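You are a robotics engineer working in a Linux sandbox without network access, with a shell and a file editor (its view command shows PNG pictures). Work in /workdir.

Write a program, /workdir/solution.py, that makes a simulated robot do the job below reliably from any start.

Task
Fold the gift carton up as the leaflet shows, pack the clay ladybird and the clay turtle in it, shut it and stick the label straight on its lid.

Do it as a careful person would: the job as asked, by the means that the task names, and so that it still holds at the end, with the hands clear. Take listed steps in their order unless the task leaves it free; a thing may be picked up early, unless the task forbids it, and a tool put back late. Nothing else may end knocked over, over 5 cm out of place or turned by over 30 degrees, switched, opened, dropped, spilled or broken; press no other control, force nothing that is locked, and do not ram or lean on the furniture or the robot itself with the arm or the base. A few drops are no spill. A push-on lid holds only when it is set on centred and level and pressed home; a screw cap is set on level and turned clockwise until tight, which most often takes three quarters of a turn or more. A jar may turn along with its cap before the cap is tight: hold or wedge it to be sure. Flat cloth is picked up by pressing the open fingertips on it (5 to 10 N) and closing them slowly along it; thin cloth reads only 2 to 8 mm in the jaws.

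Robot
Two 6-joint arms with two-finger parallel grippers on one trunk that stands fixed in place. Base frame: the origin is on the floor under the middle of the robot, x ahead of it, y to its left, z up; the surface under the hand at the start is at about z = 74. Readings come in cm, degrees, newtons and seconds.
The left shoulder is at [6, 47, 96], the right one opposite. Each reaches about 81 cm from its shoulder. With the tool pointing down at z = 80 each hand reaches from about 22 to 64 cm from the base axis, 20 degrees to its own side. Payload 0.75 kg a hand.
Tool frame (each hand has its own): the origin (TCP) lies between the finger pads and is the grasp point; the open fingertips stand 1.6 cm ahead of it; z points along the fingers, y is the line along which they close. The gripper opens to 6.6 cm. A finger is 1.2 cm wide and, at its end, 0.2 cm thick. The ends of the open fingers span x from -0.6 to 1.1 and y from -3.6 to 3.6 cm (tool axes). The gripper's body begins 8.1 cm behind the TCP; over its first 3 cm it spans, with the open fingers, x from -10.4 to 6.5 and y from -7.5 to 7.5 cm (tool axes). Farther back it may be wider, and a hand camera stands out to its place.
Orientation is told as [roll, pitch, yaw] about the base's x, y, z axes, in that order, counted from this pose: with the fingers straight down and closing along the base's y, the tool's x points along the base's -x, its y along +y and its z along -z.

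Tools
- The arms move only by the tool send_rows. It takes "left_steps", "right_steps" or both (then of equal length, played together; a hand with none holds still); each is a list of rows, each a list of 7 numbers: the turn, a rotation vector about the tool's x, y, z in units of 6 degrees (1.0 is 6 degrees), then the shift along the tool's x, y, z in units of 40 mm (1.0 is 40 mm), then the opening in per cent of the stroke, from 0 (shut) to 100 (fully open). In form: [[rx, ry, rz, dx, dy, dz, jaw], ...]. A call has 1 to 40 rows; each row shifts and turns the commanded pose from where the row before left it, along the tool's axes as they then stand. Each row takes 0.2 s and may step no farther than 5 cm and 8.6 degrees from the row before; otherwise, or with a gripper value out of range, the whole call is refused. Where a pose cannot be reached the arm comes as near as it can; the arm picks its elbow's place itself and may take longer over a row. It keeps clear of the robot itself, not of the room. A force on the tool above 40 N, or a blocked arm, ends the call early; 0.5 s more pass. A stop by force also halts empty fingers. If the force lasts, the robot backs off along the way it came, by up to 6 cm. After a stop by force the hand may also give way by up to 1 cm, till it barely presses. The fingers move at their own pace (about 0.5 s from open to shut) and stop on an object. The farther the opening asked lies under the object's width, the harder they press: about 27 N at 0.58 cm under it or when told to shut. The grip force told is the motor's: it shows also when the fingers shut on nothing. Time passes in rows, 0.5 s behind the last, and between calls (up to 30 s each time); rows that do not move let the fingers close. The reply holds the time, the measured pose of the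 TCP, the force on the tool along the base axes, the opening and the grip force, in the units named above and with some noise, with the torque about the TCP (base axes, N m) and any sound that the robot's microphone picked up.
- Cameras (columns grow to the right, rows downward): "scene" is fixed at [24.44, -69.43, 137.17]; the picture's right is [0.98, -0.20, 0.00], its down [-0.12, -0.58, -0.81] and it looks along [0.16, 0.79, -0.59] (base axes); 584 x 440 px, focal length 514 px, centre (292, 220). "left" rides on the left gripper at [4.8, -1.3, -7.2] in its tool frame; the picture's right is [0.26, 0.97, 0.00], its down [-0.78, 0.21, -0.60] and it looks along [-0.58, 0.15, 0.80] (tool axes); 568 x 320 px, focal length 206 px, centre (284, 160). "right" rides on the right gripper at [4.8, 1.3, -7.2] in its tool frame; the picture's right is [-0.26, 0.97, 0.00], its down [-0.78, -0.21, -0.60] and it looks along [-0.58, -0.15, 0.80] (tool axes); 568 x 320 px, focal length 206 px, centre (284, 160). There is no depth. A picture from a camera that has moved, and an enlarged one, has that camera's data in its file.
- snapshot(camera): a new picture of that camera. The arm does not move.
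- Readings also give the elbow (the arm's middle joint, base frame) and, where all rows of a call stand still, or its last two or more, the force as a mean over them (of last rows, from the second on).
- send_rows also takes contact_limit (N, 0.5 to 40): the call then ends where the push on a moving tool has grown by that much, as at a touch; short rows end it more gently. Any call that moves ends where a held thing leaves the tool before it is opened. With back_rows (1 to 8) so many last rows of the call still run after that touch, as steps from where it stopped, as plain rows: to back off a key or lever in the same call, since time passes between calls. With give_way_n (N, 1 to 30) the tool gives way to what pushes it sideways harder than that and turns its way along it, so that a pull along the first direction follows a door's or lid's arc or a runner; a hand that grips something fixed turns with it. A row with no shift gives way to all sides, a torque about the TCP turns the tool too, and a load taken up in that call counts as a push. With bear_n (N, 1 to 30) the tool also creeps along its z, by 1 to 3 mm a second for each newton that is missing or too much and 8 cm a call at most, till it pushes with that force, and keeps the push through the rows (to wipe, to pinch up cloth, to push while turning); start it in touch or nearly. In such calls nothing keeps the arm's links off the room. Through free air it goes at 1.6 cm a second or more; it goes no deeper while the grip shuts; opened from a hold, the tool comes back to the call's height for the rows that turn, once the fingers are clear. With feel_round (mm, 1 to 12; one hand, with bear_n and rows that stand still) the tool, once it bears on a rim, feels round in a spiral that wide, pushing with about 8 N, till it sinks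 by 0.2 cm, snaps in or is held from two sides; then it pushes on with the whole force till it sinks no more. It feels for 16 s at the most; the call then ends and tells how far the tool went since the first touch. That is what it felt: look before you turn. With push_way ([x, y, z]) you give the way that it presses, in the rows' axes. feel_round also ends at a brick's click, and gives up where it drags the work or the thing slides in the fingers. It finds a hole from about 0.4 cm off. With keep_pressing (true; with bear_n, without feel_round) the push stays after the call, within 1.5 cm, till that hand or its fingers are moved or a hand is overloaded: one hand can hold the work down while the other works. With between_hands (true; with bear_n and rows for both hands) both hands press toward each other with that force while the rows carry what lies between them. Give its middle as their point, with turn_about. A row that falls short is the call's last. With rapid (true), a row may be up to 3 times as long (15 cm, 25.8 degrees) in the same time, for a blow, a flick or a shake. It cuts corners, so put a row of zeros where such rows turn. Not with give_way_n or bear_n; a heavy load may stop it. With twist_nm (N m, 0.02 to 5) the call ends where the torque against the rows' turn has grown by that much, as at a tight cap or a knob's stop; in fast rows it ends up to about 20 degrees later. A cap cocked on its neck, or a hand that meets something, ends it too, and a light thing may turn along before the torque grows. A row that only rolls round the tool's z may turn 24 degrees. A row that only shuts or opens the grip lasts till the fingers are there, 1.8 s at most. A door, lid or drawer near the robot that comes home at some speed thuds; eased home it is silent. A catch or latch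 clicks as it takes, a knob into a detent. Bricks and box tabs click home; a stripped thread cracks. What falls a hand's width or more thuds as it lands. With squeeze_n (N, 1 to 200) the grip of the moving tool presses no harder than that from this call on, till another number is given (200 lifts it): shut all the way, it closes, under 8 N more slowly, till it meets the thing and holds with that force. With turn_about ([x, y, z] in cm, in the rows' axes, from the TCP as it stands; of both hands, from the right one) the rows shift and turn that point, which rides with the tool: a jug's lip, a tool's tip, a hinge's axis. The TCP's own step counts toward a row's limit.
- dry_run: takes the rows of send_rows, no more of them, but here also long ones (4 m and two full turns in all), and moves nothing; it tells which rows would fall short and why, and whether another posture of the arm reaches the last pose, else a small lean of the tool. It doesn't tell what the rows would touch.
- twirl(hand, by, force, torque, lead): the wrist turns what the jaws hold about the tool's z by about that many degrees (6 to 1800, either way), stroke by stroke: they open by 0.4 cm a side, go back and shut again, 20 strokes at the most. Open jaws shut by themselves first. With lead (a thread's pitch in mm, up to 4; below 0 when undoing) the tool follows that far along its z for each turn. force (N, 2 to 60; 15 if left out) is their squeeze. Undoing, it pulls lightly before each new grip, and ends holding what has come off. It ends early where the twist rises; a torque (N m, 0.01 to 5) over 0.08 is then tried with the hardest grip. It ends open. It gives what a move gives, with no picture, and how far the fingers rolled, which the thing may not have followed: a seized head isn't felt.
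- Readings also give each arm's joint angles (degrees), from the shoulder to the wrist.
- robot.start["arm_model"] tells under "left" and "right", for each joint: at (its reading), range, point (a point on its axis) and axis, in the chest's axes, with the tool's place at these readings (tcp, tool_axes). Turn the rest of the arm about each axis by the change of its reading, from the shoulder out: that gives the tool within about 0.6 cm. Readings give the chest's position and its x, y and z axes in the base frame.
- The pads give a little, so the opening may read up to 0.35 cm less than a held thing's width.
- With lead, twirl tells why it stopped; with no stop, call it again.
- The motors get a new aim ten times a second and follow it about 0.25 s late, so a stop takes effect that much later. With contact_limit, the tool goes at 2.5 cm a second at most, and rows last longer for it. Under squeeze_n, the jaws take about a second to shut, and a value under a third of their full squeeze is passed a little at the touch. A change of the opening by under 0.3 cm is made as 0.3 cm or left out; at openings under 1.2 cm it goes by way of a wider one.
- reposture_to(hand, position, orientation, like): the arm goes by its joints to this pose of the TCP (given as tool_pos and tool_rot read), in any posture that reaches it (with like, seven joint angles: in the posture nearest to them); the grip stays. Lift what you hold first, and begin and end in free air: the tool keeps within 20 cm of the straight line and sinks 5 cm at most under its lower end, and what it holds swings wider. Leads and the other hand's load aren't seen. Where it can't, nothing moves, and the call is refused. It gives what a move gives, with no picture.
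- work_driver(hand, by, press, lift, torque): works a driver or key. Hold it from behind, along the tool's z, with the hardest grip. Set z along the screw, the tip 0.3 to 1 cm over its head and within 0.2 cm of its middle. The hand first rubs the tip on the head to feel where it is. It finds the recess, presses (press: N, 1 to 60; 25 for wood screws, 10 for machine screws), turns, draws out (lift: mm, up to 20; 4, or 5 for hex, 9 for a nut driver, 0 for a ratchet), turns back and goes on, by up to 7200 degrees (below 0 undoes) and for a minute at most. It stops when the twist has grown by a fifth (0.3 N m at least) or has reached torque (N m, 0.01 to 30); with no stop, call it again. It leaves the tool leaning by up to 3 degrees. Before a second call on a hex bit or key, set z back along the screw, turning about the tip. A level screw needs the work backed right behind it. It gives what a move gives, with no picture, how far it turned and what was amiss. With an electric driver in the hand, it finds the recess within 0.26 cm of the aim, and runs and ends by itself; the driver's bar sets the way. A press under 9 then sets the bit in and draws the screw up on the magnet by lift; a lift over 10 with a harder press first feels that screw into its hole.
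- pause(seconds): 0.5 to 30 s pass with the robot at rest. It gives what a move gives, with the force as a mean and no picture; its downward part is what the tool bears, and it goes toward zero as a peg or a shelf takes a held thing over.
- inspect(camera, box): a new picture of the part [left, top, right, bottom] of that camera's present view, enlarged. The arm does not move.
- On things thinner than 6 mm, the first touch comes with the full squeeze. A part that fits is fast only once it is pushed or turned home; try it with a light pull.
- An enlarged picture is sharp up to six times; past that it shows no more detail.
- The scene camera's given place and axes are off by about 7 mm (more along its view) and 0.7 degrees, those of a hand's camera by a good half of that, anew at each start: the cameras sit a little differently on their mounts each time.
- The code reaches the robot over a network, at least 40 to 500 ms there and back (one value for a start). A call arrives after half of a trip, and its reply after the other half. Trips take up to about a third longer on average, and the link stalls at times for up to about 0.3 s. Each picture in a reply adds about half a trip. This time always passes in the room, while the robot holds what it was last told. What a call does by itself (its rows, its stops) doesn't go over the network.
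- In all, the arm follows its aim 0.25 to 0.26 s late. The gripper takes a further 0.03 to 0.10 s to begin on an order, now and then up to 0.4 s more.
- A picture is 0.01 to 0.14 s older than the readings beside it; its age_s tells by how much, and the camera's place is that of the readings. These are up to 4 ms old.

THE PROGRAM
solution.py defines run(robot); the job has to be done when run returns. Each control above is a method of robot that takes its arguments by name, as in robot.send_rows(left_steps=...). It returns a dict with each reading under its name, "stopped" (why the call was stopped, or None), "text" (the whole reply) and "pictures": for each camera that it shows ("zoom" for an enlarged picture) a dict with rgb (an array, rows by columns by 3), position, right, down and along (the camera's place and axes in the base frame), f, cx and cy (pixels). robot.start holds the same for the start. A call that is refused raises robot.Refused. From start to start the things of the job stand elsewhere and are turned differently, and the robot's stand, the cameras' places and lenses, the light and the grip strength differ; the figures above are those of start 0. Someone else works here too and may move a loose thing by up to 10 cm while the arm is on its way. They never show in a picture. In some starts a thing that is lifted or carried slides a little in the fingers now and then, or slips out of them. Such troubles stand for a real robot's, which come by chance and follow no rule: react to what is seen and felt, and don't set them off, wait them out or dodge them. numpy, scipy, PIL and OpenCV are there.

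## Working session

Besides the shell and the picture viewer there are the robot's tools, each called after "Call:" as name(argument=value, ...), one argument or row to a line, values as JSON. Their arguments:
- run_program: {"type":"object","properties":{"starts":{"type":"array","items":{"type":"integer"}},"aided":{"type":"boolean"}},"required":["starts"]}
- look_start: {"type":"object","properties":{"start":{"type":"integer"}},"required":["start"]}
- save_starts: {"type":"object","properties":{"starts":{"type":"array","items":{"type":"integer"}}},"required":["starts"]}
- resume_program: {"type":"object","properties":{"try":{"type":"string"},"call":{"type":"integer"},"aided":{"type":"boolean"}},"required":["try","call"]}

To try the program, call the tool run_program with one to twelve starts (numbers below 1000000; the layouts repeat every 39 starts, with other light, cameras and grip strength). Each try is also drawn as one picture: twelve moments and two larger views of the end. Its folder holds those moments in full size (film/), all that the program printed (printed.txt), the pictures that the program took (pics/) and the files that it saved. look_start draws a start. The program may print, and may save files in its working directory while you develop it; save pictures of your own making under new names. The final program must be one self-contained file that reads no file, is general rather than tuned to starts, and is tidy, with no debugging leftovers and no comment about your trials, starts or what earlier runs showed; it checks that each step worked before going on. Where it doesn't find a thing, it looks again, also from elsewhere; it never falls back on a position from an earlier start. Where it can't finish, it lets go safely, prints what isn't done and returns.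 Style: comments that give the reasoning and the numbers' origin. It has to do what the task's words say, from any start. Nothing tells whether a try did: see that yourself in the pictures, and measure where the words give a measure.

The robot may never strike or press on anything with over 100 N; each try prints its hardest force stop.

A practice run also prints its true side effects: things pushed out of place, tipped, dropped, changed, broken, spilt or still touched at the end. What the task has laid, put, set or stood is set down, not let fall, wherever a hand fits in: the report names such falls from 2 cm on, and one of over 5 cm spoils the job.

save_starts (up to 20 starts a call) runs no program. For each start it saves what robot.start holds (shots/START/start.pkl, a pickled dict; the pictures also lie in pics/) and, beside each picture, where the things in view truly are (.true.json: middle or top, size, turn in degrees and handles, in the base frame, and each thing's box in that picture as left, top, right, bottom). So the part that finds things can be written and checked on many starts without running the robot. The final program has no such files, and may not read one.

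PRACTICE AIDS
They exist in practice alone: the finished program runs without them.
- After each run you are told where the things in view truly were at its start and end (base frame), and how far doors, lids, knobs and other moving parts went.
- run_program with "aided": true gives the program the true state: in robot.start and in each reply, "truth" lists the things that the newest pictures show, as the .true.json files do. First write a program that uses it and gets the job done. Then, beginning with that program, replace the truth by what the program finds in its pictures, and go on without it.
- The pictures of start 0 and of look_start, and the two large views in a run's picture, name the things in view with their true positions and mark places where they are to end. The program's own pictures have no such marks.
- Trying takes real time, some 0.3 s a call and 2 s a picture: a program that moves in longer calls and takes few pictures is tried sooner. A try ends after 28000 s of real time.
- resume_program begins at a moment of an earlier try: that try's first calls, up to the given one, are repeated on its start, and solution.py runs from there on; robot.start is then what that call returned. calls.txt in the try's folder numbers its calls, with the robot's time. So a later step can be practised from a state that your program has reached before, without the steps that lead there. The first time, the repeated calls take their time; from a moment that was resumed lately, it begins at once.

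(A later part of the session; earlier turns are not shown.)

```bash
cd /workdir/src; cat eyes.py bench.py animals.py
```

```text
# ---------------------------------------------------------------------------------------------
# Finding the half-made carton, the animals and the label in the hand cameras' pictures
# ---------------------------------------------------------------------------------------------

def channels(camera):
    return np.moveaxis(cv2.GaussianBlur(camera.rgb, (0, 0), 0.7), -1, 0)


def card_votes(camera):
    """For each pixel: 1 for card, -1 for what shows that no card is there, 0 for the black robot, which may hide it."""
    r, g, b = channels(camera)
    card = (r > 1.22 * g) & (r < 2.3 * g) & (b > 0.9 * g) & (r > 1.1 * b) & (r > 28)
    other = ~card & (((b > 1.15 * r) & (g > 1.02 * r) & (b > 30)) | (g > 70))
    return cv2.GaussianBlur((1.0 * card - other).astype(np.float32) * (1 - camera.hidden), (0, 0), 1.5)


def votes_under(votes, mask):
    return cv2.mean(votes, mask)[0] * cv2.countNonZero(mask)


def climb(score, start, steps, halvings):
    """Pattern search for the numbers with the highest score: steps in each while that gains, then halves the steps."""
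    best, steps = np.array(start, float), np.diag(np.array(steps, float))
    top = score(best)
    for _ in range(halvings + 1):
        for _ in range(8):
            before = best
            for step in steps:
                for trial in (best + step, best - step):
                    value = score(trial)
                    if value > top:
                        best, top = trial, value
                        break
            if best is before:
                break
        steps = steps / 2
    return best


class Sight:
    """Pictures of the carton, in which the outline of its model is matched to the card's."""

    def __init__(self, cameras):
        self.cameras = cameras
        self.votes = [card_votes(camera) for camera in cameras]

    def masks(self, frame, solids):
        solids = [frame.point(solid) for solid in solids]
        return [camera.mask(solids) for camera in self.cameras]

    def score(self, frame, solids):
        return sum(map(votes_under, self.votes, self.masks(frame, solids)))

    def misfit(self, carton):
        """The share of pixels in and near the model's outline that contradict it."""
        wrong = right = 0.0
        for votes, mask in zip(self.votes, self.masks(carton.frame, carton.solids())):
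            near = cv2.dilate(mask, np.ones((41, 41), np.uint8)) - mask
            right += votes_under(np.maximum(votes, 0), mask)
            wrong += votes_under(np.maximum(-votes, 0), mask) + votes_under(np.maximum(votes, 0), near)
        return (wrong + 100) / (wrong + right + 100)

    def placed(self, carton, step):
        solids = carton.solids()
        halvings = int(np.log2(step / 0.03))
        return carton.moved(*climb(lambda x: self.score(Frame(*x), solids), carton.frame.numbers[:3],
                                   (step, step, 4 * step), halvings))

    def crease(self, carton, name, angles):
        """The one of these angles that fits best; a crease that does not show keeps near the angle expected."""
        def merit(angle):
            return self.score(carton.frame, carton.folded({name: angle}).solids()) - abs(angle - carton.angles[name])

        return carton.folded({name: float(max(angles, key=merit))})

    def carton(self, guess, loose=()):
        """The carton's place, up to a hand's width from the guess, and the angles of the loose creases."""
        carton = self.placed(guess, 4.0)
        for name in loose:
            carton = self.crease(carton, name, range(-10, 131, 10))

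        def model(x):
            return carton.moved(*x[:3]).folded(dict(zip(loose, x[3:])))

        def merit(x):
            strain = sum(abs(angle - guess.angles[name]) for name, angle in zip(loose, x[3:]))
            return self.score(Frame(*x[:3]), model(x).solids()) - strain

        if not loose:
            return carton
        return model(climb(merit, [*carton.frame.numbers[:3], *(carton.angles[name] for name in loose)],
                           [0.4, 0.4, 1.6] + [6] * len(loose), 3))


def plan_view(camera, frame, reach, cell):
    """What the camera sees of a frame's xy plane: (points in the frame, colours, which of them are in view)."""
    xs, ys = (np.arange(-half, half + cell / 2, cell) for half in reach)
    points = np.stack([*np.meshgrid(xs, ys), np.zeros((len(ys), len(xs)))], -1)
    pixels = np.clip(camera.project(frame.point(points)), -10, 5000).astype(np.float32)
    seen = cv2.remap(1 - camera.hidden, pixels[..., 0], pixels[..., 1], cv2.INTER_NEAREST) > 0
    return points, np.moveaxis(camera.colours(pixels), -1, 0), seen


def is_red(r, g, b):
    return (r > 2.4 * g) & (r > 2.0 * b) & (r > 35)


def is_green(r, g, b):
    return (g > 1.25 * b) & (g > 0.95 * r) & (g > 22)


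ANIMALS = {"ladybird": is_red, "turtle": is_green}


def disc(radius):
    return cv2.getStructuringElement(cv2.MORPH_ELLIPSE, (2 * radius + 1,) * 2)


def grown(mask, radius):
    return cv2.dilate(mask.astype(np.uint8), disc(radius)) > 0


def shrunk(mask, radius):
    return ~grown(~mask, radius)


def find_animal(camera, name):
    """The animal's middle and long axis, as a Frame, and whether all of it shows; None if it is not in view."""
    cell, table = 0.15, Frame(41, 5, 0, lift=0.7)  # a plane through the animals' widest part
    points, (r, g, b), seen = plan_view(camera, table, (23, 58), cell)
    paint = shrunk(grown(ANIMALS[name](r, g, b) & seen, 3), 3)
    labels, count = ndimage.label(grown(shrunk(paint, 4), 4))
    # Either shell covers about 12 square cm, and has board or card all round it where the wooden table has not.
    shells = [labels == 1 + index for index in range(count)]
    shells = [shell for shell in shells if 4 < cell ** 2 * shell.sum() < 28
              and (b > 0.85 * g)[seen & grown(shell, 13) & ~grown(shell, 7)].mean() > 0.7]
    if not shells:
        return None, False
    shell = max(shells, key=np.sum)
    near = grown(shell, 11)
    # The turtle's head and legs are green as well; the ladybird's head is black.
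    limbs = paint if name == "turtle" else (g < 0.45 * np.median(g[near & seen & ~shell])) & (b < 1.25 * r + 2)
    labels, _ = ndimage.label(shrunk(grown(shell | limbs & near & seen, 2), 2))
    body = labels == labels[shell].max()
    axis = np.linalg.eigh(np.cov(points[body][:, :2].T))[1][:, 1]
    return Frame(*table.point(points[body].mean(0))[:2], atan2(axis[1], axis[0])), seen[grown(body, 2)].all()


LABEL = np.array([(3.75, 2.5, 0), (-3.75, 2.5, 0), (-3.75, -2.5, 0), (3.75, -2.5, 0)])


def find_label(camera, plane, reach):
    """The label's (x, y, yaw) in a frame's xy plane: a red heart in the middle of a white oblong. None if not seen."""
    cell = 0.1
    points, (r, g, b), seen = plan_view(camera, plane, reach, cell)
    pale = seen & (r < 1.2 * g) & (b < 1.15 * r) & (b > 0.75 * r) & (g > 60)
    hearts, count = ndimage.label(grown(shrunk(seen & (r > 1.8 * g) & (r > 50), 2), 2))
    for heart in (hearts == 1 + index for index in range(count)):
        middle = points[heart].mean(0)
        around = abs(np.linalg.norm(points - middle, axis=-1) - 1.6) < 0.4
        if not 0.4 < cell ** 2 * heart.sum() < 4 or pale[around].mean() < 0.5:
            continue
        white = pale & (g > 0.6 * np.percentile(g[around], 80))
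        white = shrunk(grown(white, 3), 3)  # over print and border
        votes = cv2.GaussianBlur(white.astype(np.float32), (0, 0), 1.2)

        def share(x, scale=1.0):
            u, v = np.meshgrid(np.linspace(-1, 1, 76), np.linspace(-1, 1, 51))
            spots = (np.stack([u, v], -1) * LABEL[0, :2] * scale) @ rot_z(x[2])[:2, :2].T + x[:2]
            return ndimage.map_coordinates(votes, ((spots + reach) / cell).T[::-1], order=1).mean()

        start = max((vec(*middle[:2], yaw) for yaw in range(-80, 91, 10)), key=share)
        best = climb(share, start, (0.3, 0.3, 4), 4)
        if share(best) > 0.7 and share(best, 1.5) < 0.65:
            return best
    return None


# ---------------------------------------------------------------------------------------------
# What all steps share
# ---------------------------------------------------------------------------------------------

STAND_FACE, STAND_TOP = 18.0, 83.3  # the robot's own stand, which overhangs the board
ONE_CARD = 0.1  # the jaws read 0.2 to 0.3 cm on one card, 0.9 on a double wall and 0 on nothing


def tool(back, camera):
    """The tool's axes, from the direction in which the wrist lies and the side that the camera is on."""
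    z = -unit(vec(*back))
    x = unit(vec(*camera) - z * (z @ vec(*camera)))
    return np.stack([x, np.cross(z, x), z], 1)


def finger(frame, point, R, gap, side, push=(0, 0, 0)):
    """The pose that puts one fingertip, the one on the given side, at a point of the frame."""
    y = R[:, 1] * np.sign(R[:, 1] @ vec(*side))
    return frame.pose(vec(*point) - y * gap / 2, R, gap, push)


def require(condition, trouble):
    if not condition:
        raise Upset(trouble)


class Bench:
    """The hands, and what is known of the things on the board."""

    def __init__(self, robot):
        self.hands = Hands(robot)
        self.carton = None
        self.place = None  # where the carton is to be worked on
        self.animals = {}
        self.done = set()
        self.sight = None, None

    def lookout(self, hand):
        """High beside the carton, clear of the upright lid, with the box in view between the open fingers."""
        s, frame = SIDE[hand], self.carton.frame
        return Pose((np.clip(frame.x, 30, 40), np.clip(frame.y, -8, 16) + 18.4 * s, BOARD + 21.7), aim(-90 * s, 15), STROKE)

    def survey(self, loose=(), free=HANDS):
        """Looks where the carton is and how the loose creases stand, with the hands that are free."""
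        hands = self.hands
        if self.sight[0] is not hands.reply:
            hands.swing({hand: self.lookout(hand) for hand in free}, hold=2)
            self.sight = hands.reply, Sight([hands.look(hand) for hand in free])
        return self.match(self.sight[1], loose)

    def match(self, sight, loose=()):
        carton = sight.carton(self.carton, loose)
        require(sight.misfit(carton) < 0.2, "the carton does not look as it should")
        self.carton = carton
        return carton

    def glance(self, hand):
        """A last look before a hand takes hold: someone may have moved the carton meanwhile."""
        sight = Sight([self.hands.look(hand)])
        found = sight.placed(self.carton, 4.0)
        moved = np.linalg.norm(found.frame.origin - self.carton.frame.origin) > 1.5
        require(not (moved and sight.misfit(found) < 0.5 * sight.misfit(self.carton) - 0.02), "the carton was moved")

    def fold(self, angles):
        self.carton = self.carton.folded(angles)
        return self.carton

    def view_of(self, hand, point, height):
        """A picture from so high above a point, which shows just over the fingertips."""
        arm = self.hands.arms[hand]
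        for lean in range(-10, 41, 5):
            R = aim(arm.heading_to(point), lean)
            ray = R @ vec(-sin(16), 0, cos(16))
            pose = Pose(point + ray * height / ray[2] - R @ (arm.mount[0] - TIP), R, STROKE)
            if arm.reaches(pose, False) and arm.joints_for(pose, False)[2] > 50:
                break
        self.hands.swing({hand: pose}, hold=2)
        return self.hands.look(hand)

    def press_floor(self, hand, x, y):
        """Holds the carton down with shut fingertips; the hand leans out as far as the arm's reach asks."""
        s, frame = SIDE[hand], self.carton.frame
        for lean in range(25, 55, 3):
            R = rot_y(-8) @ aim(-90 * s, lean, -90 * s)
            if self.hands.arms[hand].joints_for(frame.pose((x, y, 0.4), R), False)[2] > 70:
                break
        self.hands.swing({hand: frame.pose(vec(x, y, 6.4) - 4 * R[:, 2], R)})
        self.hands.move({hand: [frame.pose((x, y, 1.5), R), frame.pose((x, y, 0.4), R),
                                frame.pose((x, y, 0.4), R, 0, -22 * UP)]}, speed=6)

    def take_hold(self, hand, pose_for, least=ONE_CARD):
        """Comes down over upright card and grips it; pose_for(gap, out) gives the poses."""
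        self.hands.move({hand: pose_for(3, 5)})
        self.hands.settle(hand)
        self.hands.move({hand: pose_for(3, 0)}, speed=5)
        require(self.hands.jaws(hand, 0) > least, "the jaws missed the card")

    def back_off(self):
        """Opens the hands a little, draws them out along their fingers, then lifts them."""
        hands = self.hands
        for arm in hands.arms.values():
            arm.holding = False
        for hand in HANDS:
            goal = hands.goal(hand)
            if goal.p[2] < BOARD + 21:
                eased = goal.opened(min(max(goal.gap, hands.pose(hand).gap) + 2, STROKE))
                out = eased.shifted(-6 * goal.R[:, 2] + UP)
                try:
                    hands.move({hand: [goal.opened(goal.gap), eased, out, out.shifted(vec(0, 5 * SIDE[hand], 6))]}, speed=5)
                except Upset:
                    continue
        self.sight = None, None

    def attempt(self, step, *arguments):
        """Each step begins with a fresh look and leaves out what is done, so it can simply be tried again."""
        for _ in range(4):
            try:
                return step(self, *arguments)
            except (Upset, self.hands.robot.Refused) as upset:
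                trouble = str(upset)
                self.back_off()
        raise Failed(trouble)


def drag(bench, z, to):
    """Slides the flat or the shut carton under two fingertips: they grip card better than the board does."""
    hand = "left" if bench.carton.frame.y + to.y > 0 else "right"
    R = aim(-50 * SIDE[hand], 25)

    def on(frame, up=0.0, push=0.0):
        return frame.pose((0, 0, z + up), R, STROKE, -push * UP)

    start = bench.carton.frame
    bench.hands.swing({hand: on(start, 5)})
    bench.hands.move({hand: [on(start), on(start, 0, 8), on(to, 0, 8), on(to), on(to, 5)]}, speed=4)
    bench.carton = Carton(to, bench.carton.angles)
    return bench.survey()


# ---------------------------------------------------------------------------------------------
# The animals
# ---------------------------------------------------------------------------------------------

# Balls (middle from the fingertips, radius) round the ends of the gripper's rail, its camera and the bracket opposite.
HAND_BALLS = [((0, 6, -10.6), 3.0), ((0, -6, -10.6), 3.0), ((4.7, 0, -9.8), 2.5), ((-9, 0, -13), 3.5)]
SEAT = 2.6  # the animals sit side by side, this far from the middle of the floor


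def seek_animal(bench, name):
    """Looks from close above, first where the animal was last seen or the scene camera sees it, then all over."""
    def clues():
        yield bench.animals.get(name)
        yield find_animal(bench.hands.look("scene"), name)[0]
        for x, y in ((45, 28), (33, 33), (45, 42), (33, 50), (50, 14), (35, 12)):
            yield find_animal(bench.view_of("left", vec(x, y, BOARD), 34), name)[0]

    for clue in clues():
        for _ in range(2):
            if clue:
                clue, whole = find_animal(bench.view_of("left", clue.origin, 24), name)
                if whole:
                    bench.animals[name] = clue
                    return clue
    raise Failed(f"the {name} was not found")


def upright(yaw, lean=18.0):
    """Jaws across an animal that points this way; the lean keeps the camera off the lid inside the box."""
    return rot_z(yaw) @ rot_y(-lean) @ aim(-90, 0, -90)


def room_for_hand(bench, pose):
    """How near the gripper's body comes to the carton, or to the 3 cm that the robot keeps from its stand."""
    card = np.concatenate([np.linspace(solid, np.roll(solid, 1, 0), 5).reshape(-1, 3) for solid in bench.carton.solids()])
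    card = bench.carton.frame.point(card)
    room = []
    for middle, radius in HAND_BALLS:
        p = pose.p + pose.R @ middle
        room += [np.hypot(max(p[0] - STAND_FACE, 0), max(p[2] - STAND_TOP, 0)) - radius - 3,
                 np.linalg.norm(card - p, axis=1).min() - radius]
    return min(room)


def animal_grip(bench, name):
    """The (yaw, lean) nearest to square across the animal at which the arm reaches and the hand has room."""
    animal, arm = bench.animals[name], bench.hands.arms["left"]
    other = next(place for key, place in bench.animals.items() if key != name)

    def cost(choice):
        turn, lean = choice
        pose = Pose(animal.point((0, 0, 0.4)), upright(animal.yaw + turn, lean))
        if not (arm.reaches(pose, False) and arm.reaches(pose.shifted(7 * UP), False)):
            return 1e6
        beside = min(np.linalg.norm(pose.p + s * 3.5 * pose.R[:, 1] - other.origin) for s in (1, -1)) - 3.2
        return abs((turn + 90) % 180 - 90) + 1.5 * abs(lean - 18) + 0.05 * abs((animal.yaw + turn + 180) % 360 - 180) \
            - 40 * min(room_for_hand(bench, pose), 0) - 40 * min(beside, 0)

    turn, lean = min(((half + skew, lean) for half in (0, 180) for skew in range(-45, 46, 15)
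                      for lean in (18, 8, 28, 0, 36)), key=cost)
    return animal.yaw + turn, lean


def pick_up(bench, name):
    """Takes an animal with 5 N, for clay; returns its width in the jaws."""
    hands = bench.hands
    animal = seek_animal(bench, name)
    R = upright(*animal_grip(bench, name))
    hands.swing({"left": Pose(animal.point((0, 0, 7.4)), R, STROKE)}, hold=2)
    closer, _ = find_animal(hands.look("left"), name)
    bench.animals[name] = closer or animal
    require(closer and np.linalg.norm(closer.origin - animal.origin) < 1.2, f"the {name} was moved")
    grip = Pose(closer.point((0, 0, 0.4)), R, STROKE)
    hands.move({"left": grip.shifted(3 * UP)})
    hands.settle("left")
    hands.move({"left": grip}, speed=5)
    width = hands.jaws("left", 0, squeeze=5)
    require(width > 2.5, f"the jaws missed the {name}")
    hands.arms["left"].holding = True
    hands.move({"left": grip.opened(0).shifted(3 * UP)})
    return width


def set_down(bench, name, pose, width):
    hands = bench.hands
    hands.move({"left": pose}, speed=4)
    require(hands.pose("left").gap > 2, f"the {name} slipped out")
    hands.arms["left"].holding = False
    hands.jaws("left", min(width + 0.9, STROKE))
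    hands.move({"left": hands.goal("left").shifted(5 * UP)})


def in_the_way(bench, point):
    """Under the left flap at the working place, or where the left hand's body sweeps low beside it."""
    x, y, _ = bench.place.local(point)
    return -12 < x < 8.5 and y < 31 or -14 < x < 13 and y < 25


def clear_the_way(bench, name):
    if not in_the_way(bench, bench.animals[name].origin):
        return
    other = next(place for key, place in bench.animals.items() if key != name)
    spots = [bench.place.point((x, y, 0.5)) for x, y in ((15, 28), (12, 35), (3, 36))]
    spot = max(spots, key=lambda spot: min(np.linalg.norm(spot - other.origin), 9))
    width = pick_up(bench, name)
    there = Pose(spot, upright(0))
    bench.hands.swing({"left": there.shifted(3 * UP)}, speed=12)
    set_down(bench, name, there, width)
    bench.animals[name] = Frame(*spot[:2], 0)
    bench.hands.move({"left": there.shifted(10 * UP).opened(STROKE)})


def pack(bench, name):
    hands = bench.hands
    frame = bench.survey(["lid"]).frame
    y = SEAT if bench.done & set(ANIMALS) else -SEAT
    width = pick_up(bench, name)
    # Low as far as the box, so that a slip is no fall to speak of, then just over its 6.2 cm wall.
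    R = upright(0)
    hands.swing({"left": frame.pose((1, 22, 3.5), R)}, speed=12)
    hands.move({"left": [frame.pose((-1, 14, 7.6), R), frame.pose((-1, y, 7.6), R), frame.pose((0.2, y, 4.5), R)]}, speed=10)
    set_down(bench, name, frame.pose((0.3, y, 0.7), R), width)
    hands.move({"left": frame.pose((-1.5, y, 10), R, STROKE)}, hold=2)
    animal, _ = find_animal(hands.look("left"), name)
    hands.move({"left": frame.pose((-2, 18, 11), R, STROKE)}, speed=14)
    require(animal and np.linalg.norm(frame.local(animal.origin) - (0.3, y, 0)) < 2, f"the {name} is not in its place")
    bench.animals[name] = animal
    bench.done.add(name)
```

```bash
cd /workdir/src; cat fold.py
```

```text
# ---------------------------------------------------------------------------------------------
# Leaflet, step 2: front and back wall
#
# A crease springs back by about 22 degrees and a good quarter of the fold. So each is folded far
# past the angle at which it is to stand.
# ---------------------------------------------------------------------------------------------

WALLS = ["front", "back"]


def wall_grip(carton, wall, gap=0.0, out=0.0):
    """The right hand takes the back wall and the left the front wall, from the side and clear of the flaps."""
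    s, slant, high, camera = (-1, 36, 4.3, 1) if wall == "back" else (1, 34, 4.6, -1)
    flat = PANELS[wall].out
    up = carton.place(wall)[0] @ flat
    back = cos(slant) * vec(0, s, 0) + sin(slant) * up
    return carton.frame.pose(carton.spot(wall, flat[0] * (4.9 + high), s * 6.5) + out * back, tool(back, camera * up), gap)


def pry_up_back_wall(bench):
    """Flat card offers no grip. With the floor held down, the right hand's lower finger pushes on an ear's cut edge
    and lifts it by friction; under the bent ear it then wedges the wall up, and rolls into a grip on it."""
    hands, carton = bench.hands, bench.carton
    frame, ear, left = carton.frame, "right back ear", hands.arms["left"]
    middle = frame.point((1.5, 1, 0))
    lean = np.interp(np.linalg.norm((middle - left.shoulder)[:2]), (40, 62), (8, 28))

    def holder(z=0.4, push=(0, 0, 0)):
        return frame.pose((1.5, 1, z), aim(left.heading_to(middle), lean, -90), 0, push)

    def edge(angle, push=0.0, out=0.0, down=0.0, lift=0.0, x=7.8):
        force = (0, push * cos(angle) + lift * sin(angle), lift * cos(angle) - push * sin(angle) - down)
        return finger(frame, carton.folded({ear: angle}).spot(ear, x, -12.6 - out, 0.03), aim(72, 60, 90), STROKE, -UP, force)

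    raised = carton.folded({"back": 62, ear: 0})
    flat = aim(72, 62, 90)
    roll = turn_of(flat.T @ frame.R.T @ wall_grip(raised, "back").R)

    def wedge(angle):
        late = np.interp(angle, (20, 62), (0, 1))
        point = carton.folded({"back": angle}).spot("back", 9.8 - 0.6 * late, -7.3 + 0.8 * late, 0.05 - 0.003 * angle)
        lift, push = 0.2 * min(angle, 20), 8 * max(0, 1 - angle / 20)
        return finger(frame, point, flat @ rot_vec(np.interp(angle, (15, 62), (0, 1)) * roll), STROKE,
                      (sin(angle), 0, -cos(angle)), (-lift * sin(angle), push, lift * cos(angle)))

    hands.swing({"right": edge(0, out=1).shifted(8 * UP), "left": holder(5)}, cocked=["right"], hold=1)
    bench.glance("right")
    hands.move({"right": edge(0, out=1).shifted(1.5 * UP), "left": holder(1.5)})
    hands.settle(*HANDS, within=0.12)
    hands.move({"left": [holder(), holder(push=(0, 0, -24))]}, speed=3)
    hands.move({"right": [edge(0, out=0.6), edge(0, down=1), edge(0, 7, down=2)],
                "left": [hands.goal("left")] * 2 + [holder(push=(0, -3, -24))]}, speed=2)
    for angle in (20, 40):
        hands.move({"right": [edge(angle - 10, 7, lift=min(angle - 10, 20) / 10), edge(angle, 7, lift=2)]}, speed=2)
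        require(hands.lag("right") @ frame.R[:, 1] < 1.5, "the finger slipped off the ear's edge")
    hands.move({"right": [edge(35, 2), edge(30, out=0.8)], "left": holder(push=(0, 0, -24))}, speed=3)
    hands.move({"right": [edge(10, out=0.8), edge(0, out=0.6, down=1), edge(0, 1, out=-1, x=8.5)]}, speed=3)
    hands.move({"right": [wedge(0).shifted(frame.R @ vec(-0.3, -1.6, 0)), wedge(0)],
                "left": [hands.goal("left"), holder(push=(0, -4, -24))]}, speed=3)
    for angles in ((5, 10, 15, 20), (30, 40, 50, 62)):
        hands.move({"right": [wedge(angle) for angle in angles], "left": holder(push=(0, 0, -24))}, speed=3)
    hands.move({"right": wall_grip(raised, "back")}, speed=2, hold=2)
    require(hands.pose("right").gap > ONE_CARD, "the jaws missed the back wall")
    bench.carton = raised
    hands.move({"left": [holder(), holder(8)]})


def overfold_walls(bench):
    """In the air, each hand rolls its wall to the crease's stop (135 degrees; the grips give by 15 more)."""
    hands, start, place = bench.hands, bench.carton.frame, bench.place

    def stage(back, front, tilt, lift, yaw, x=39.0, y=place.y):
        """39 cm out, the hands' bodies clear the robot's stand."""
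        return Carton(Frame(x, y, yaw, tilt, lift), {"back": back, "front": front})

    hands.swing({"left": place.pose((0, 20, 22), aim(-60, 50), STROKE)}, cocked=["left"])
    # First out from under the stand's overhang, then up, and round so that the front wall faces the left hand.
    clear = start.yaw, max(start.x, 33), start.y
    now = [34, 0, 8, 7, -22, 39]
    stages = stage(62, 0, 0, 0, *clear), stage(40, 0, -15, 4, *clear), stage(34, 0, 0, 7, *clear), stage(*now)
    hands.move({"right": [wall_grip(carton, "back") for carton in stages]}, speed=4)
    require(hands.pose("right").gap > ONE_CARD, "the blank slipped out")
    hands.swing({"left": wall_grip(stage(*now), "front", STROKE, 8)}, cocked=["left"])
    hands.move({"left": wall_grip(stage(*now), "front", STROKE)}, speed=5)
    hands.move({"left": wall_grip(stage(*now), "front")}, speed=2, hold=2)

    def both_to(*goals):
        stages = []
        for goal in goals:
            stages += [stage(*numbers) for numbers in np.linspace(now, goal, 7)[1:]]
            now[:] = goal
        hands.move({"left": [wall_grip(carton, "front") for carton in stages],
                    "right": [wall_grip(carton, "back") for carton in stages]}, speed=4)

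    # The card takes its set over some seconds.
    both_to((34, 80, 0, 7, -15, 39), (34, 150, -4, 7, -5, 39))
    hands.call("pause", seconds=10)
    both_to((34, 75, -4, 7, -5, 39), (90, 72, 15, 3, 0, 39), (150, 68, 55, 2, 0, 39))
    hands.call("pause", seconds=10)
    both_to((82, 84, 0, 2.5, 0, 39), (78, 82, 0, 2.5, 0, place.x), (78, 82, 0, 0, 0, place.x))
    bench.carton = stage(*now)
    for hand, wall in (("left", "front"), ("right", "back")):
        out = wall_grip(bench.carton, wall, 4, 6)
        hands.move({hand: [wall_grip(bench.carton, wall, 4), out, out.shifted(vec(0, 3 * SIDE[hand], 8))]}, speed=6)


def fold_walls(bench):
    carton = bench.survey(WALLS)
    x, y, yaw = carton.frame.numbers[:3]
    if not (27 < x < 41 and -7 < y < 17 and abs(yaw) < 8):
        drag(bench, 0.4, bench.place)
    pry_up_back_wall(bench)
    overfold_walls(bench)
    require(min(bench.survey(WALLS).angles[wall] for wall in WALLS) > 58, "a wall does not stand")


# ---------------------------------------------------------------------------------------------
# Step 3: the ears
# ---------------------------------------------------------------------------------------------

def fold_ear(bench, hand, wall):
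    """One finger sweeps the ear round; the other comes behind the wall, and they pinch the two nearly flat."""
    hands, carton = bench.hands, bench.carton
    s, d, ear = SIDE[hand], PANELS[wall].out[0], f"{hand} {wall} ear"

    def at(angle, gap=0.0, r=2.9, off=-0.5, out=0.0):
        point = carton.folded({ear: angle}).spot(ear, d * 7.2, s * (8 + r), off) + out * vec(0, 0.8 * s, 0.8)
        # Rolled at first, so that the tip and not the finger's flank meets the leaning ear.
        return finger(carton.frame, point, aim(-90 * s, 58, d * s * np.interp(angle, (30, 90), (25, 0))), gap, (-d, 0, 0))

    def pinch(gap, y):
        return finger(carton.frame, carton.spot(wall, d * 7.2, s * y, -0.15), aim(-90 * s, 58), gap, (d, 0, 0))

    hands.swing({hand: at(0, off=-2.3, out=5).shifted(3 * UP)}, cocked=[hand])
    hands.move({hand: at(0, off=-2.3, out=3)})
    hands.settle(hand)
    hands.move({hand: [at(0, off=-2.3), at(30), at(55, 1, 3.4, 0), at(70, 3, 3.3, 0), at(90, 5.5, 3.1, -0.2)]}, speed=5)
    hands.move({hand: [at(110, 5.5, off=-0.2), at(130, 5, off=-0.2), pinch(2.8, 5.8), pinch(0.9, 5.6)]}, speed=3.5, hold=2)
    hands.call("pause", seconds=4)
    hands.move({hand: [at(130, 5, off=-0.2), at(100, 5.5, off=-0.4), at(95, 5.5, off=-0.4, out=6)]}, speed=6)
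    bench.fold({ear: 98})


def fold_ears(bench, hand):
    hands, other = bench.hands, OTHER[hand]
    ears = {wall: f"{hand} {wall} ear" for wall in WALLS}
    bench.survey(WALLS)
    bench.press_floor(other, 0, 1.5 * SIDE[hand])
    bench.survey(WALLS, [hand])
    for wall, ear in ears.items():
        if bench.carton.angles[ear] < 60:
            fold_ear(bench, hand, wall)
    bench.back_off()
    require(min(bench.survey(WALLS + list(ears.values())).angles[ear] for ear in ears.values()) >= 60, "an ear is not in")
    bench.fold(dict.fromkeys(ears.values(), 98))


# ---------------------------------------------------------------------------------------------
# Steps 4 and 5: the side walls
#
# A side's rim only gets over the ears, and its tab into the slot, while front and back wall stand
# within 7 degrees of upright; by themselves they lean more. The first side's pinch holds them so.
# ---------------------------------------------------------------------------------------------

def ear_grip(carton, wall, gap=0.0, out=0.0, push=0.0):
    """The left hand on a folded ear: pushing that down sets its wall upright. The lean clears the lid."""
    x, y, lean = (7.6, 10.9, carton.angles["back"] - 53) if wall == "back" else (-7.9, 11.2, 106 - carton.angles["front"])
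    return carton.frame.pose(carton.spot(f"left {wall} ear", x, y) + out * UP,
                             tool((-sin(lean), 0, cos(lean)), (-1, 0, 0)), gap, -push * UP)


def flap(carton, hand, angle, curl):
    """The side flap raised and curled over; of its two upper creases the rim's gives first."""
    rim = min(max(curl - 10, curl / 2), 82)
    return carton.folded({hand + " outer": angle, hand + " rim": rim, hand + " inner": curl - rim})


def under_flap(carton, hand, angle, curl, lean, r, off):
    s = SIDE[hand]
    return finger(carton.frame, flap(carton, hand, angle, curl).spot(hand + " inner", -2, s * r, off),
                  rot_y(angle / 8 - 12) @ aim(-90 * s, lean, 90 * s), 4, (0, s, 0))


def raise_flap(bench, hand):
    """With a finger under it, the flap goes up to 85 degrees; it then stays at about 47."""
    up = (30, 15, 50, 18.6, -0.3), (60, 15, 48, 18.4, -0.2), (85, 15, 46, 18.4, -0.2)
    away = (60, 0, 45, 18.4, -0.2), (40, 0, 48, 18.8, -0.5), (40, 0, 48, 23, -0.5), (45, 0, 45, 25, 0)
    bench.hands.move({hand: [under_flap(bench.carton, hand, *numbers) for numbers in up]}, speed=5)
    bench.hands.move({hand: [under_flap(bench.carton, hand, *numbers) for numbers in away]})
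    bench.fold({hand + " outer": 47})


def steep(hand, lean):
    return rot_y(-13) @ aim(-90 * SIDE[hand], lean, -90 * SIDE[hand])


def side_clamp(carton, hand, gap=0.0, z=1.7, push=0.0, lean=2.0):
    """Low on the double wall: pinched higher up, the tab digs into the floor short of its slot."""
    R = steep(hand, lean)
    return carton.frame.pose(vec(-0.5, 7.97 * SIDE[hand], 1.7) + (1.7 - z) * R[:, 2], R, gap, -push * UP)


def roll_side(bench, hand):
    """One finger pushes the flap up and rolls it over the ears, the other backs the wall; they end in a pinch."""
    hands, carton, s = bench.hands, bench.carton, SIDE[hand]

    def at(angle, curl, r, gap, lean, off=-0.25):
        return finger(carton.frame, flap(carton, hand, angle, curl).spot(hand + " inner", -0.8, s * r, off),
                      steep(hand, lean), gap, (0, -s, 0))

    def pinch(gap, z, lean):
        return finger(carton.frame, (-0.5, s * 8.55, z), steep(hand, lean), gap, (0, s, 0))

    if carton.angles[hand + " rim"] < 20:
        way = [at(47, 0, 23, 0, 18, -2), at(47, 0, 20, 0, 18, -2.5), at(50, 10, 19.3, 0, 18, -1.2),
               at(70, 14, 19, 0, 18, -0.5), at(92, 20, 19, 0, 18), at(92, 45, 19, 2, 18), at(90, 70, 19, 5, 15)]
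    else:  # a flap that has sprung open is still curled
        way = [at(58, 109, 17, STROKE, 15).shifted(7 * UP), at(58, 109, 17, STROKE, 15), at(75, 100, 18.3, STROKE, 14)]
    hands.swing({hand: way[0]})
    hands.move({hand: way[1:] + [at(90, 90, 19.2, 6.3, 12)]}, speed=5)
    bench.fold({hand + " outer": 50, hand + " rim": 40, hand + " inner": 70})
    hands.move({hand: [at(90, 110, 19.2, 5.8, 10), at(90, 130, 19.2, 5, 8), pinch(3.2, 2, 4), pinch(2.4, 1.1, 2),
                       pinch(1.5, 1.2, 5)]}, speed=4)
    require(0.6 < hands.jaws(hand, 0) < 1.4, f"the {hand} side did not roll over")


def side_is_latched(bench, hand):
    bench.done.add(hand + " side")
    bench.fold(dict.fromkeys(WALLS + [f"{hand} {part}" for part in ("outer", "rim", "inner", "front ear", "back ear")], 90))


def press_rim(bench, hand):
    def on(z, push=0.0):
        s = SIDE[hand]
        return bench.carton.frame.pose((-1.5, 7.8 * s, z), rot_y(-13) @ aim(-90 * s, 4, -40 * s), 0, -push * UP)

    bench.hands.move({hand: on(8.5)})
    bench.hands.settle(hand, within=0.15)
    bench.hands.move({hand: [on(6.4), on(6.3, 20), on(6.3, 20), on(6.3, 20), on(6.4), on(9)]}, speed=3)


def latch_side(bench, hand, clicks):
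    """The eased jaws draw the inner wall down till its tab catches; a press on the rim clicks it home."""
    hands, carton = bench.hands, bench.carton
    hands.move({hand: side_clamp(carton, hand, z=1.5)})
    hands.jaws(hand, 0, squeeze=3)
    hands.move({hand: side_clamp(carton, hand, z=0.6)}, speed=2)
    hands.jaws(hand, 2)
    hands.move({hand: side_clamp(carton, hand, 2, z=8.6)})
    for _ in range(2):
        press_rim(bench, hand)
        if hands.clicks > clicks:
            side_is_latched(bench, hand)
            return True
    return False


def pinch_right_side(bench):
    """Rolls the right side over, and leaves the right hand pinching it with both walls upright."""
    hands, carton = bench.hands, bench.carton
    flat = carton.angles["right outer"] < 25
    hands.swing({"left": ear_grip(carton, "back", STROKE, 7)}, hold=1)
    bench.glance("left")
    bench.take_hold("left", partial(ear_grip, carton, "back"))
    tipped = carton.moved(*carton.frame.numbers[:3], 16).folded({"left back ear": 92, "back": 70})
    carton = bench.fold({"left back ear": 92, "back": 91})
    held = [ear_grip(carton, "back"), ear_grip(carton, "back", push=12)]
    if flat:
        # Tipping the carton back lifts the flap's front edge, and a finger goes under it.
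        hands.swing({"right": under_flap(carton, "right", 0, 0, 52, 22.5, 6)})
        hands.move({"left": ear_grip(tipped, "back"), "right": under_flap(carton, "right", 0, 0, 52, 22.5, 0.5)}, speed=4)
        hands.move({"right": under_flap(carton, "right", 0, 0, 52, 19, 0.5)}, speed=4)
        hands.move({"left": held, "right": under_flap(carton, "right", 10, 10, 52, 18.8, -1)}, speed=4)
        raise_flap(bench, "right")
    else:
        hands.move({"left": held}, speed=4)
    roll_side(bench, "right")
    hands.move({"right": side_clamp(carton, "right", push=6)})
    hands.move({"left": [held[0], ear_grip(carton, "back", 3), ear_grip(carton, "back", 3, 5)]})
    # In an eased pinch the front ear can slide while the back ear, which only its crease pulls at, stays.
    bench.take_hold("left", partial(ear_grip, carton, "front"))
    hands.move({"right": side_clamp(carton, "right")})
    hands.jaws("right", 0, squeeze=7)
    carton = bench.fold({"left front ear": 94, "front": 91})
    hands.move({"left": [ear_grip(carton, "front"), ear_grip(carton, "front", push=12)]}, speed=3)
    hands.jaws("right", 0)
    hands.move({"right": side_clamp(carton, "right", push=6),
                "left": [ear_grip(carton, "front"), ear_grip(carton, "front", 3), ear_grip(carton, "front", 3, 6)]})


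def close_left_side(bench):
    """While the right hand holds the carton by its right side."""
    hands, carton = bench.hands, bench.carton
    if carton.angles["left outer"] < 25:
        lifted = carton.moved(*carton.frame.numbers[:3], 0, 4.5)
        hands.swing({"left": under_flap(carton, "left", 0, 0, 52, 23, 7)})
        hands.move({"right": side_clamp(lifted, "right", lean=4), "left": under_flap(carton, "left", 0, 0, 52, 23, 2.2)}, speed=5)
        hands.move({"left": under_flap(carton, "left", 0, 0, 52, 19, 2.2)}, speed=4)
        hands.move({"right": [side_clamp(carton, "right"), side_clamp(carton, "right", push=10)],
                    "left": under_flap(carton, "left", 15, 10, 52, 18.8, -1)}, speed=4)
        require(hands.pose("right").gap > 0.5, "the carton slipped out")
        raise_flap(bench, "left")
    for _ in range(2):
        clicks = hands.clicks
        roll_side(bench, "left")
        if latch_side(bench, "left", clicks):
            return
    raise Upset("the left side's tab did not click home")


def fold_sides(bench):
    hands = bench.hands
    is_open = {hand: hand + " side" not in bench.done for hand in HANDS}
    carton = bench.survey(WALLS * all(is_open.values()) + [hand + " outer" for hand in HANDS if is_open[hand]])
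    clicks = hands.clicks
    if all(is_open.values()):
        pinch_right_side(bench)
    elif any(is_open.values()):
        holder = "left" if is_open["right"] else "right"
        hands.swing({holder: side_clamp(carton, holder, 3, 11)})
        bench.take_hold(holder, lambda gap, out: side_clamp(carton, holder, gap, 1.7 + 1.3 * out), 0.5)
        hands.move({holder: side_clamp(carton, holder, push=10)})
        if is_open["right"]:
            roll_side(bench, "right")
    if hands.clicks > clicks:
        side_is_latched(bench, "right")
    if is_open["left"]:
        close_left_side(bench)
    if is_open["right"]:
        # Of all clicks since the start of this step, one is the left side's if that was open.
        require(latch_side(bench, "right", clicks + is_open["left"]), "the right side's tab did not click home")
    if all(is_open.values()):
        press_rim(bench, "left")  # the side that latched first goes all the way down only now
    bench.back_off()
    outers = [hand + " outer" for hand in HANDS]
    if min(bench.survey(outers + ["lid"]).angles[outer] for outer in outers) < 72:
        raise Failed("a side wall came open again")
    bench.fold(dict.fromkeys(outers, 90))
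```

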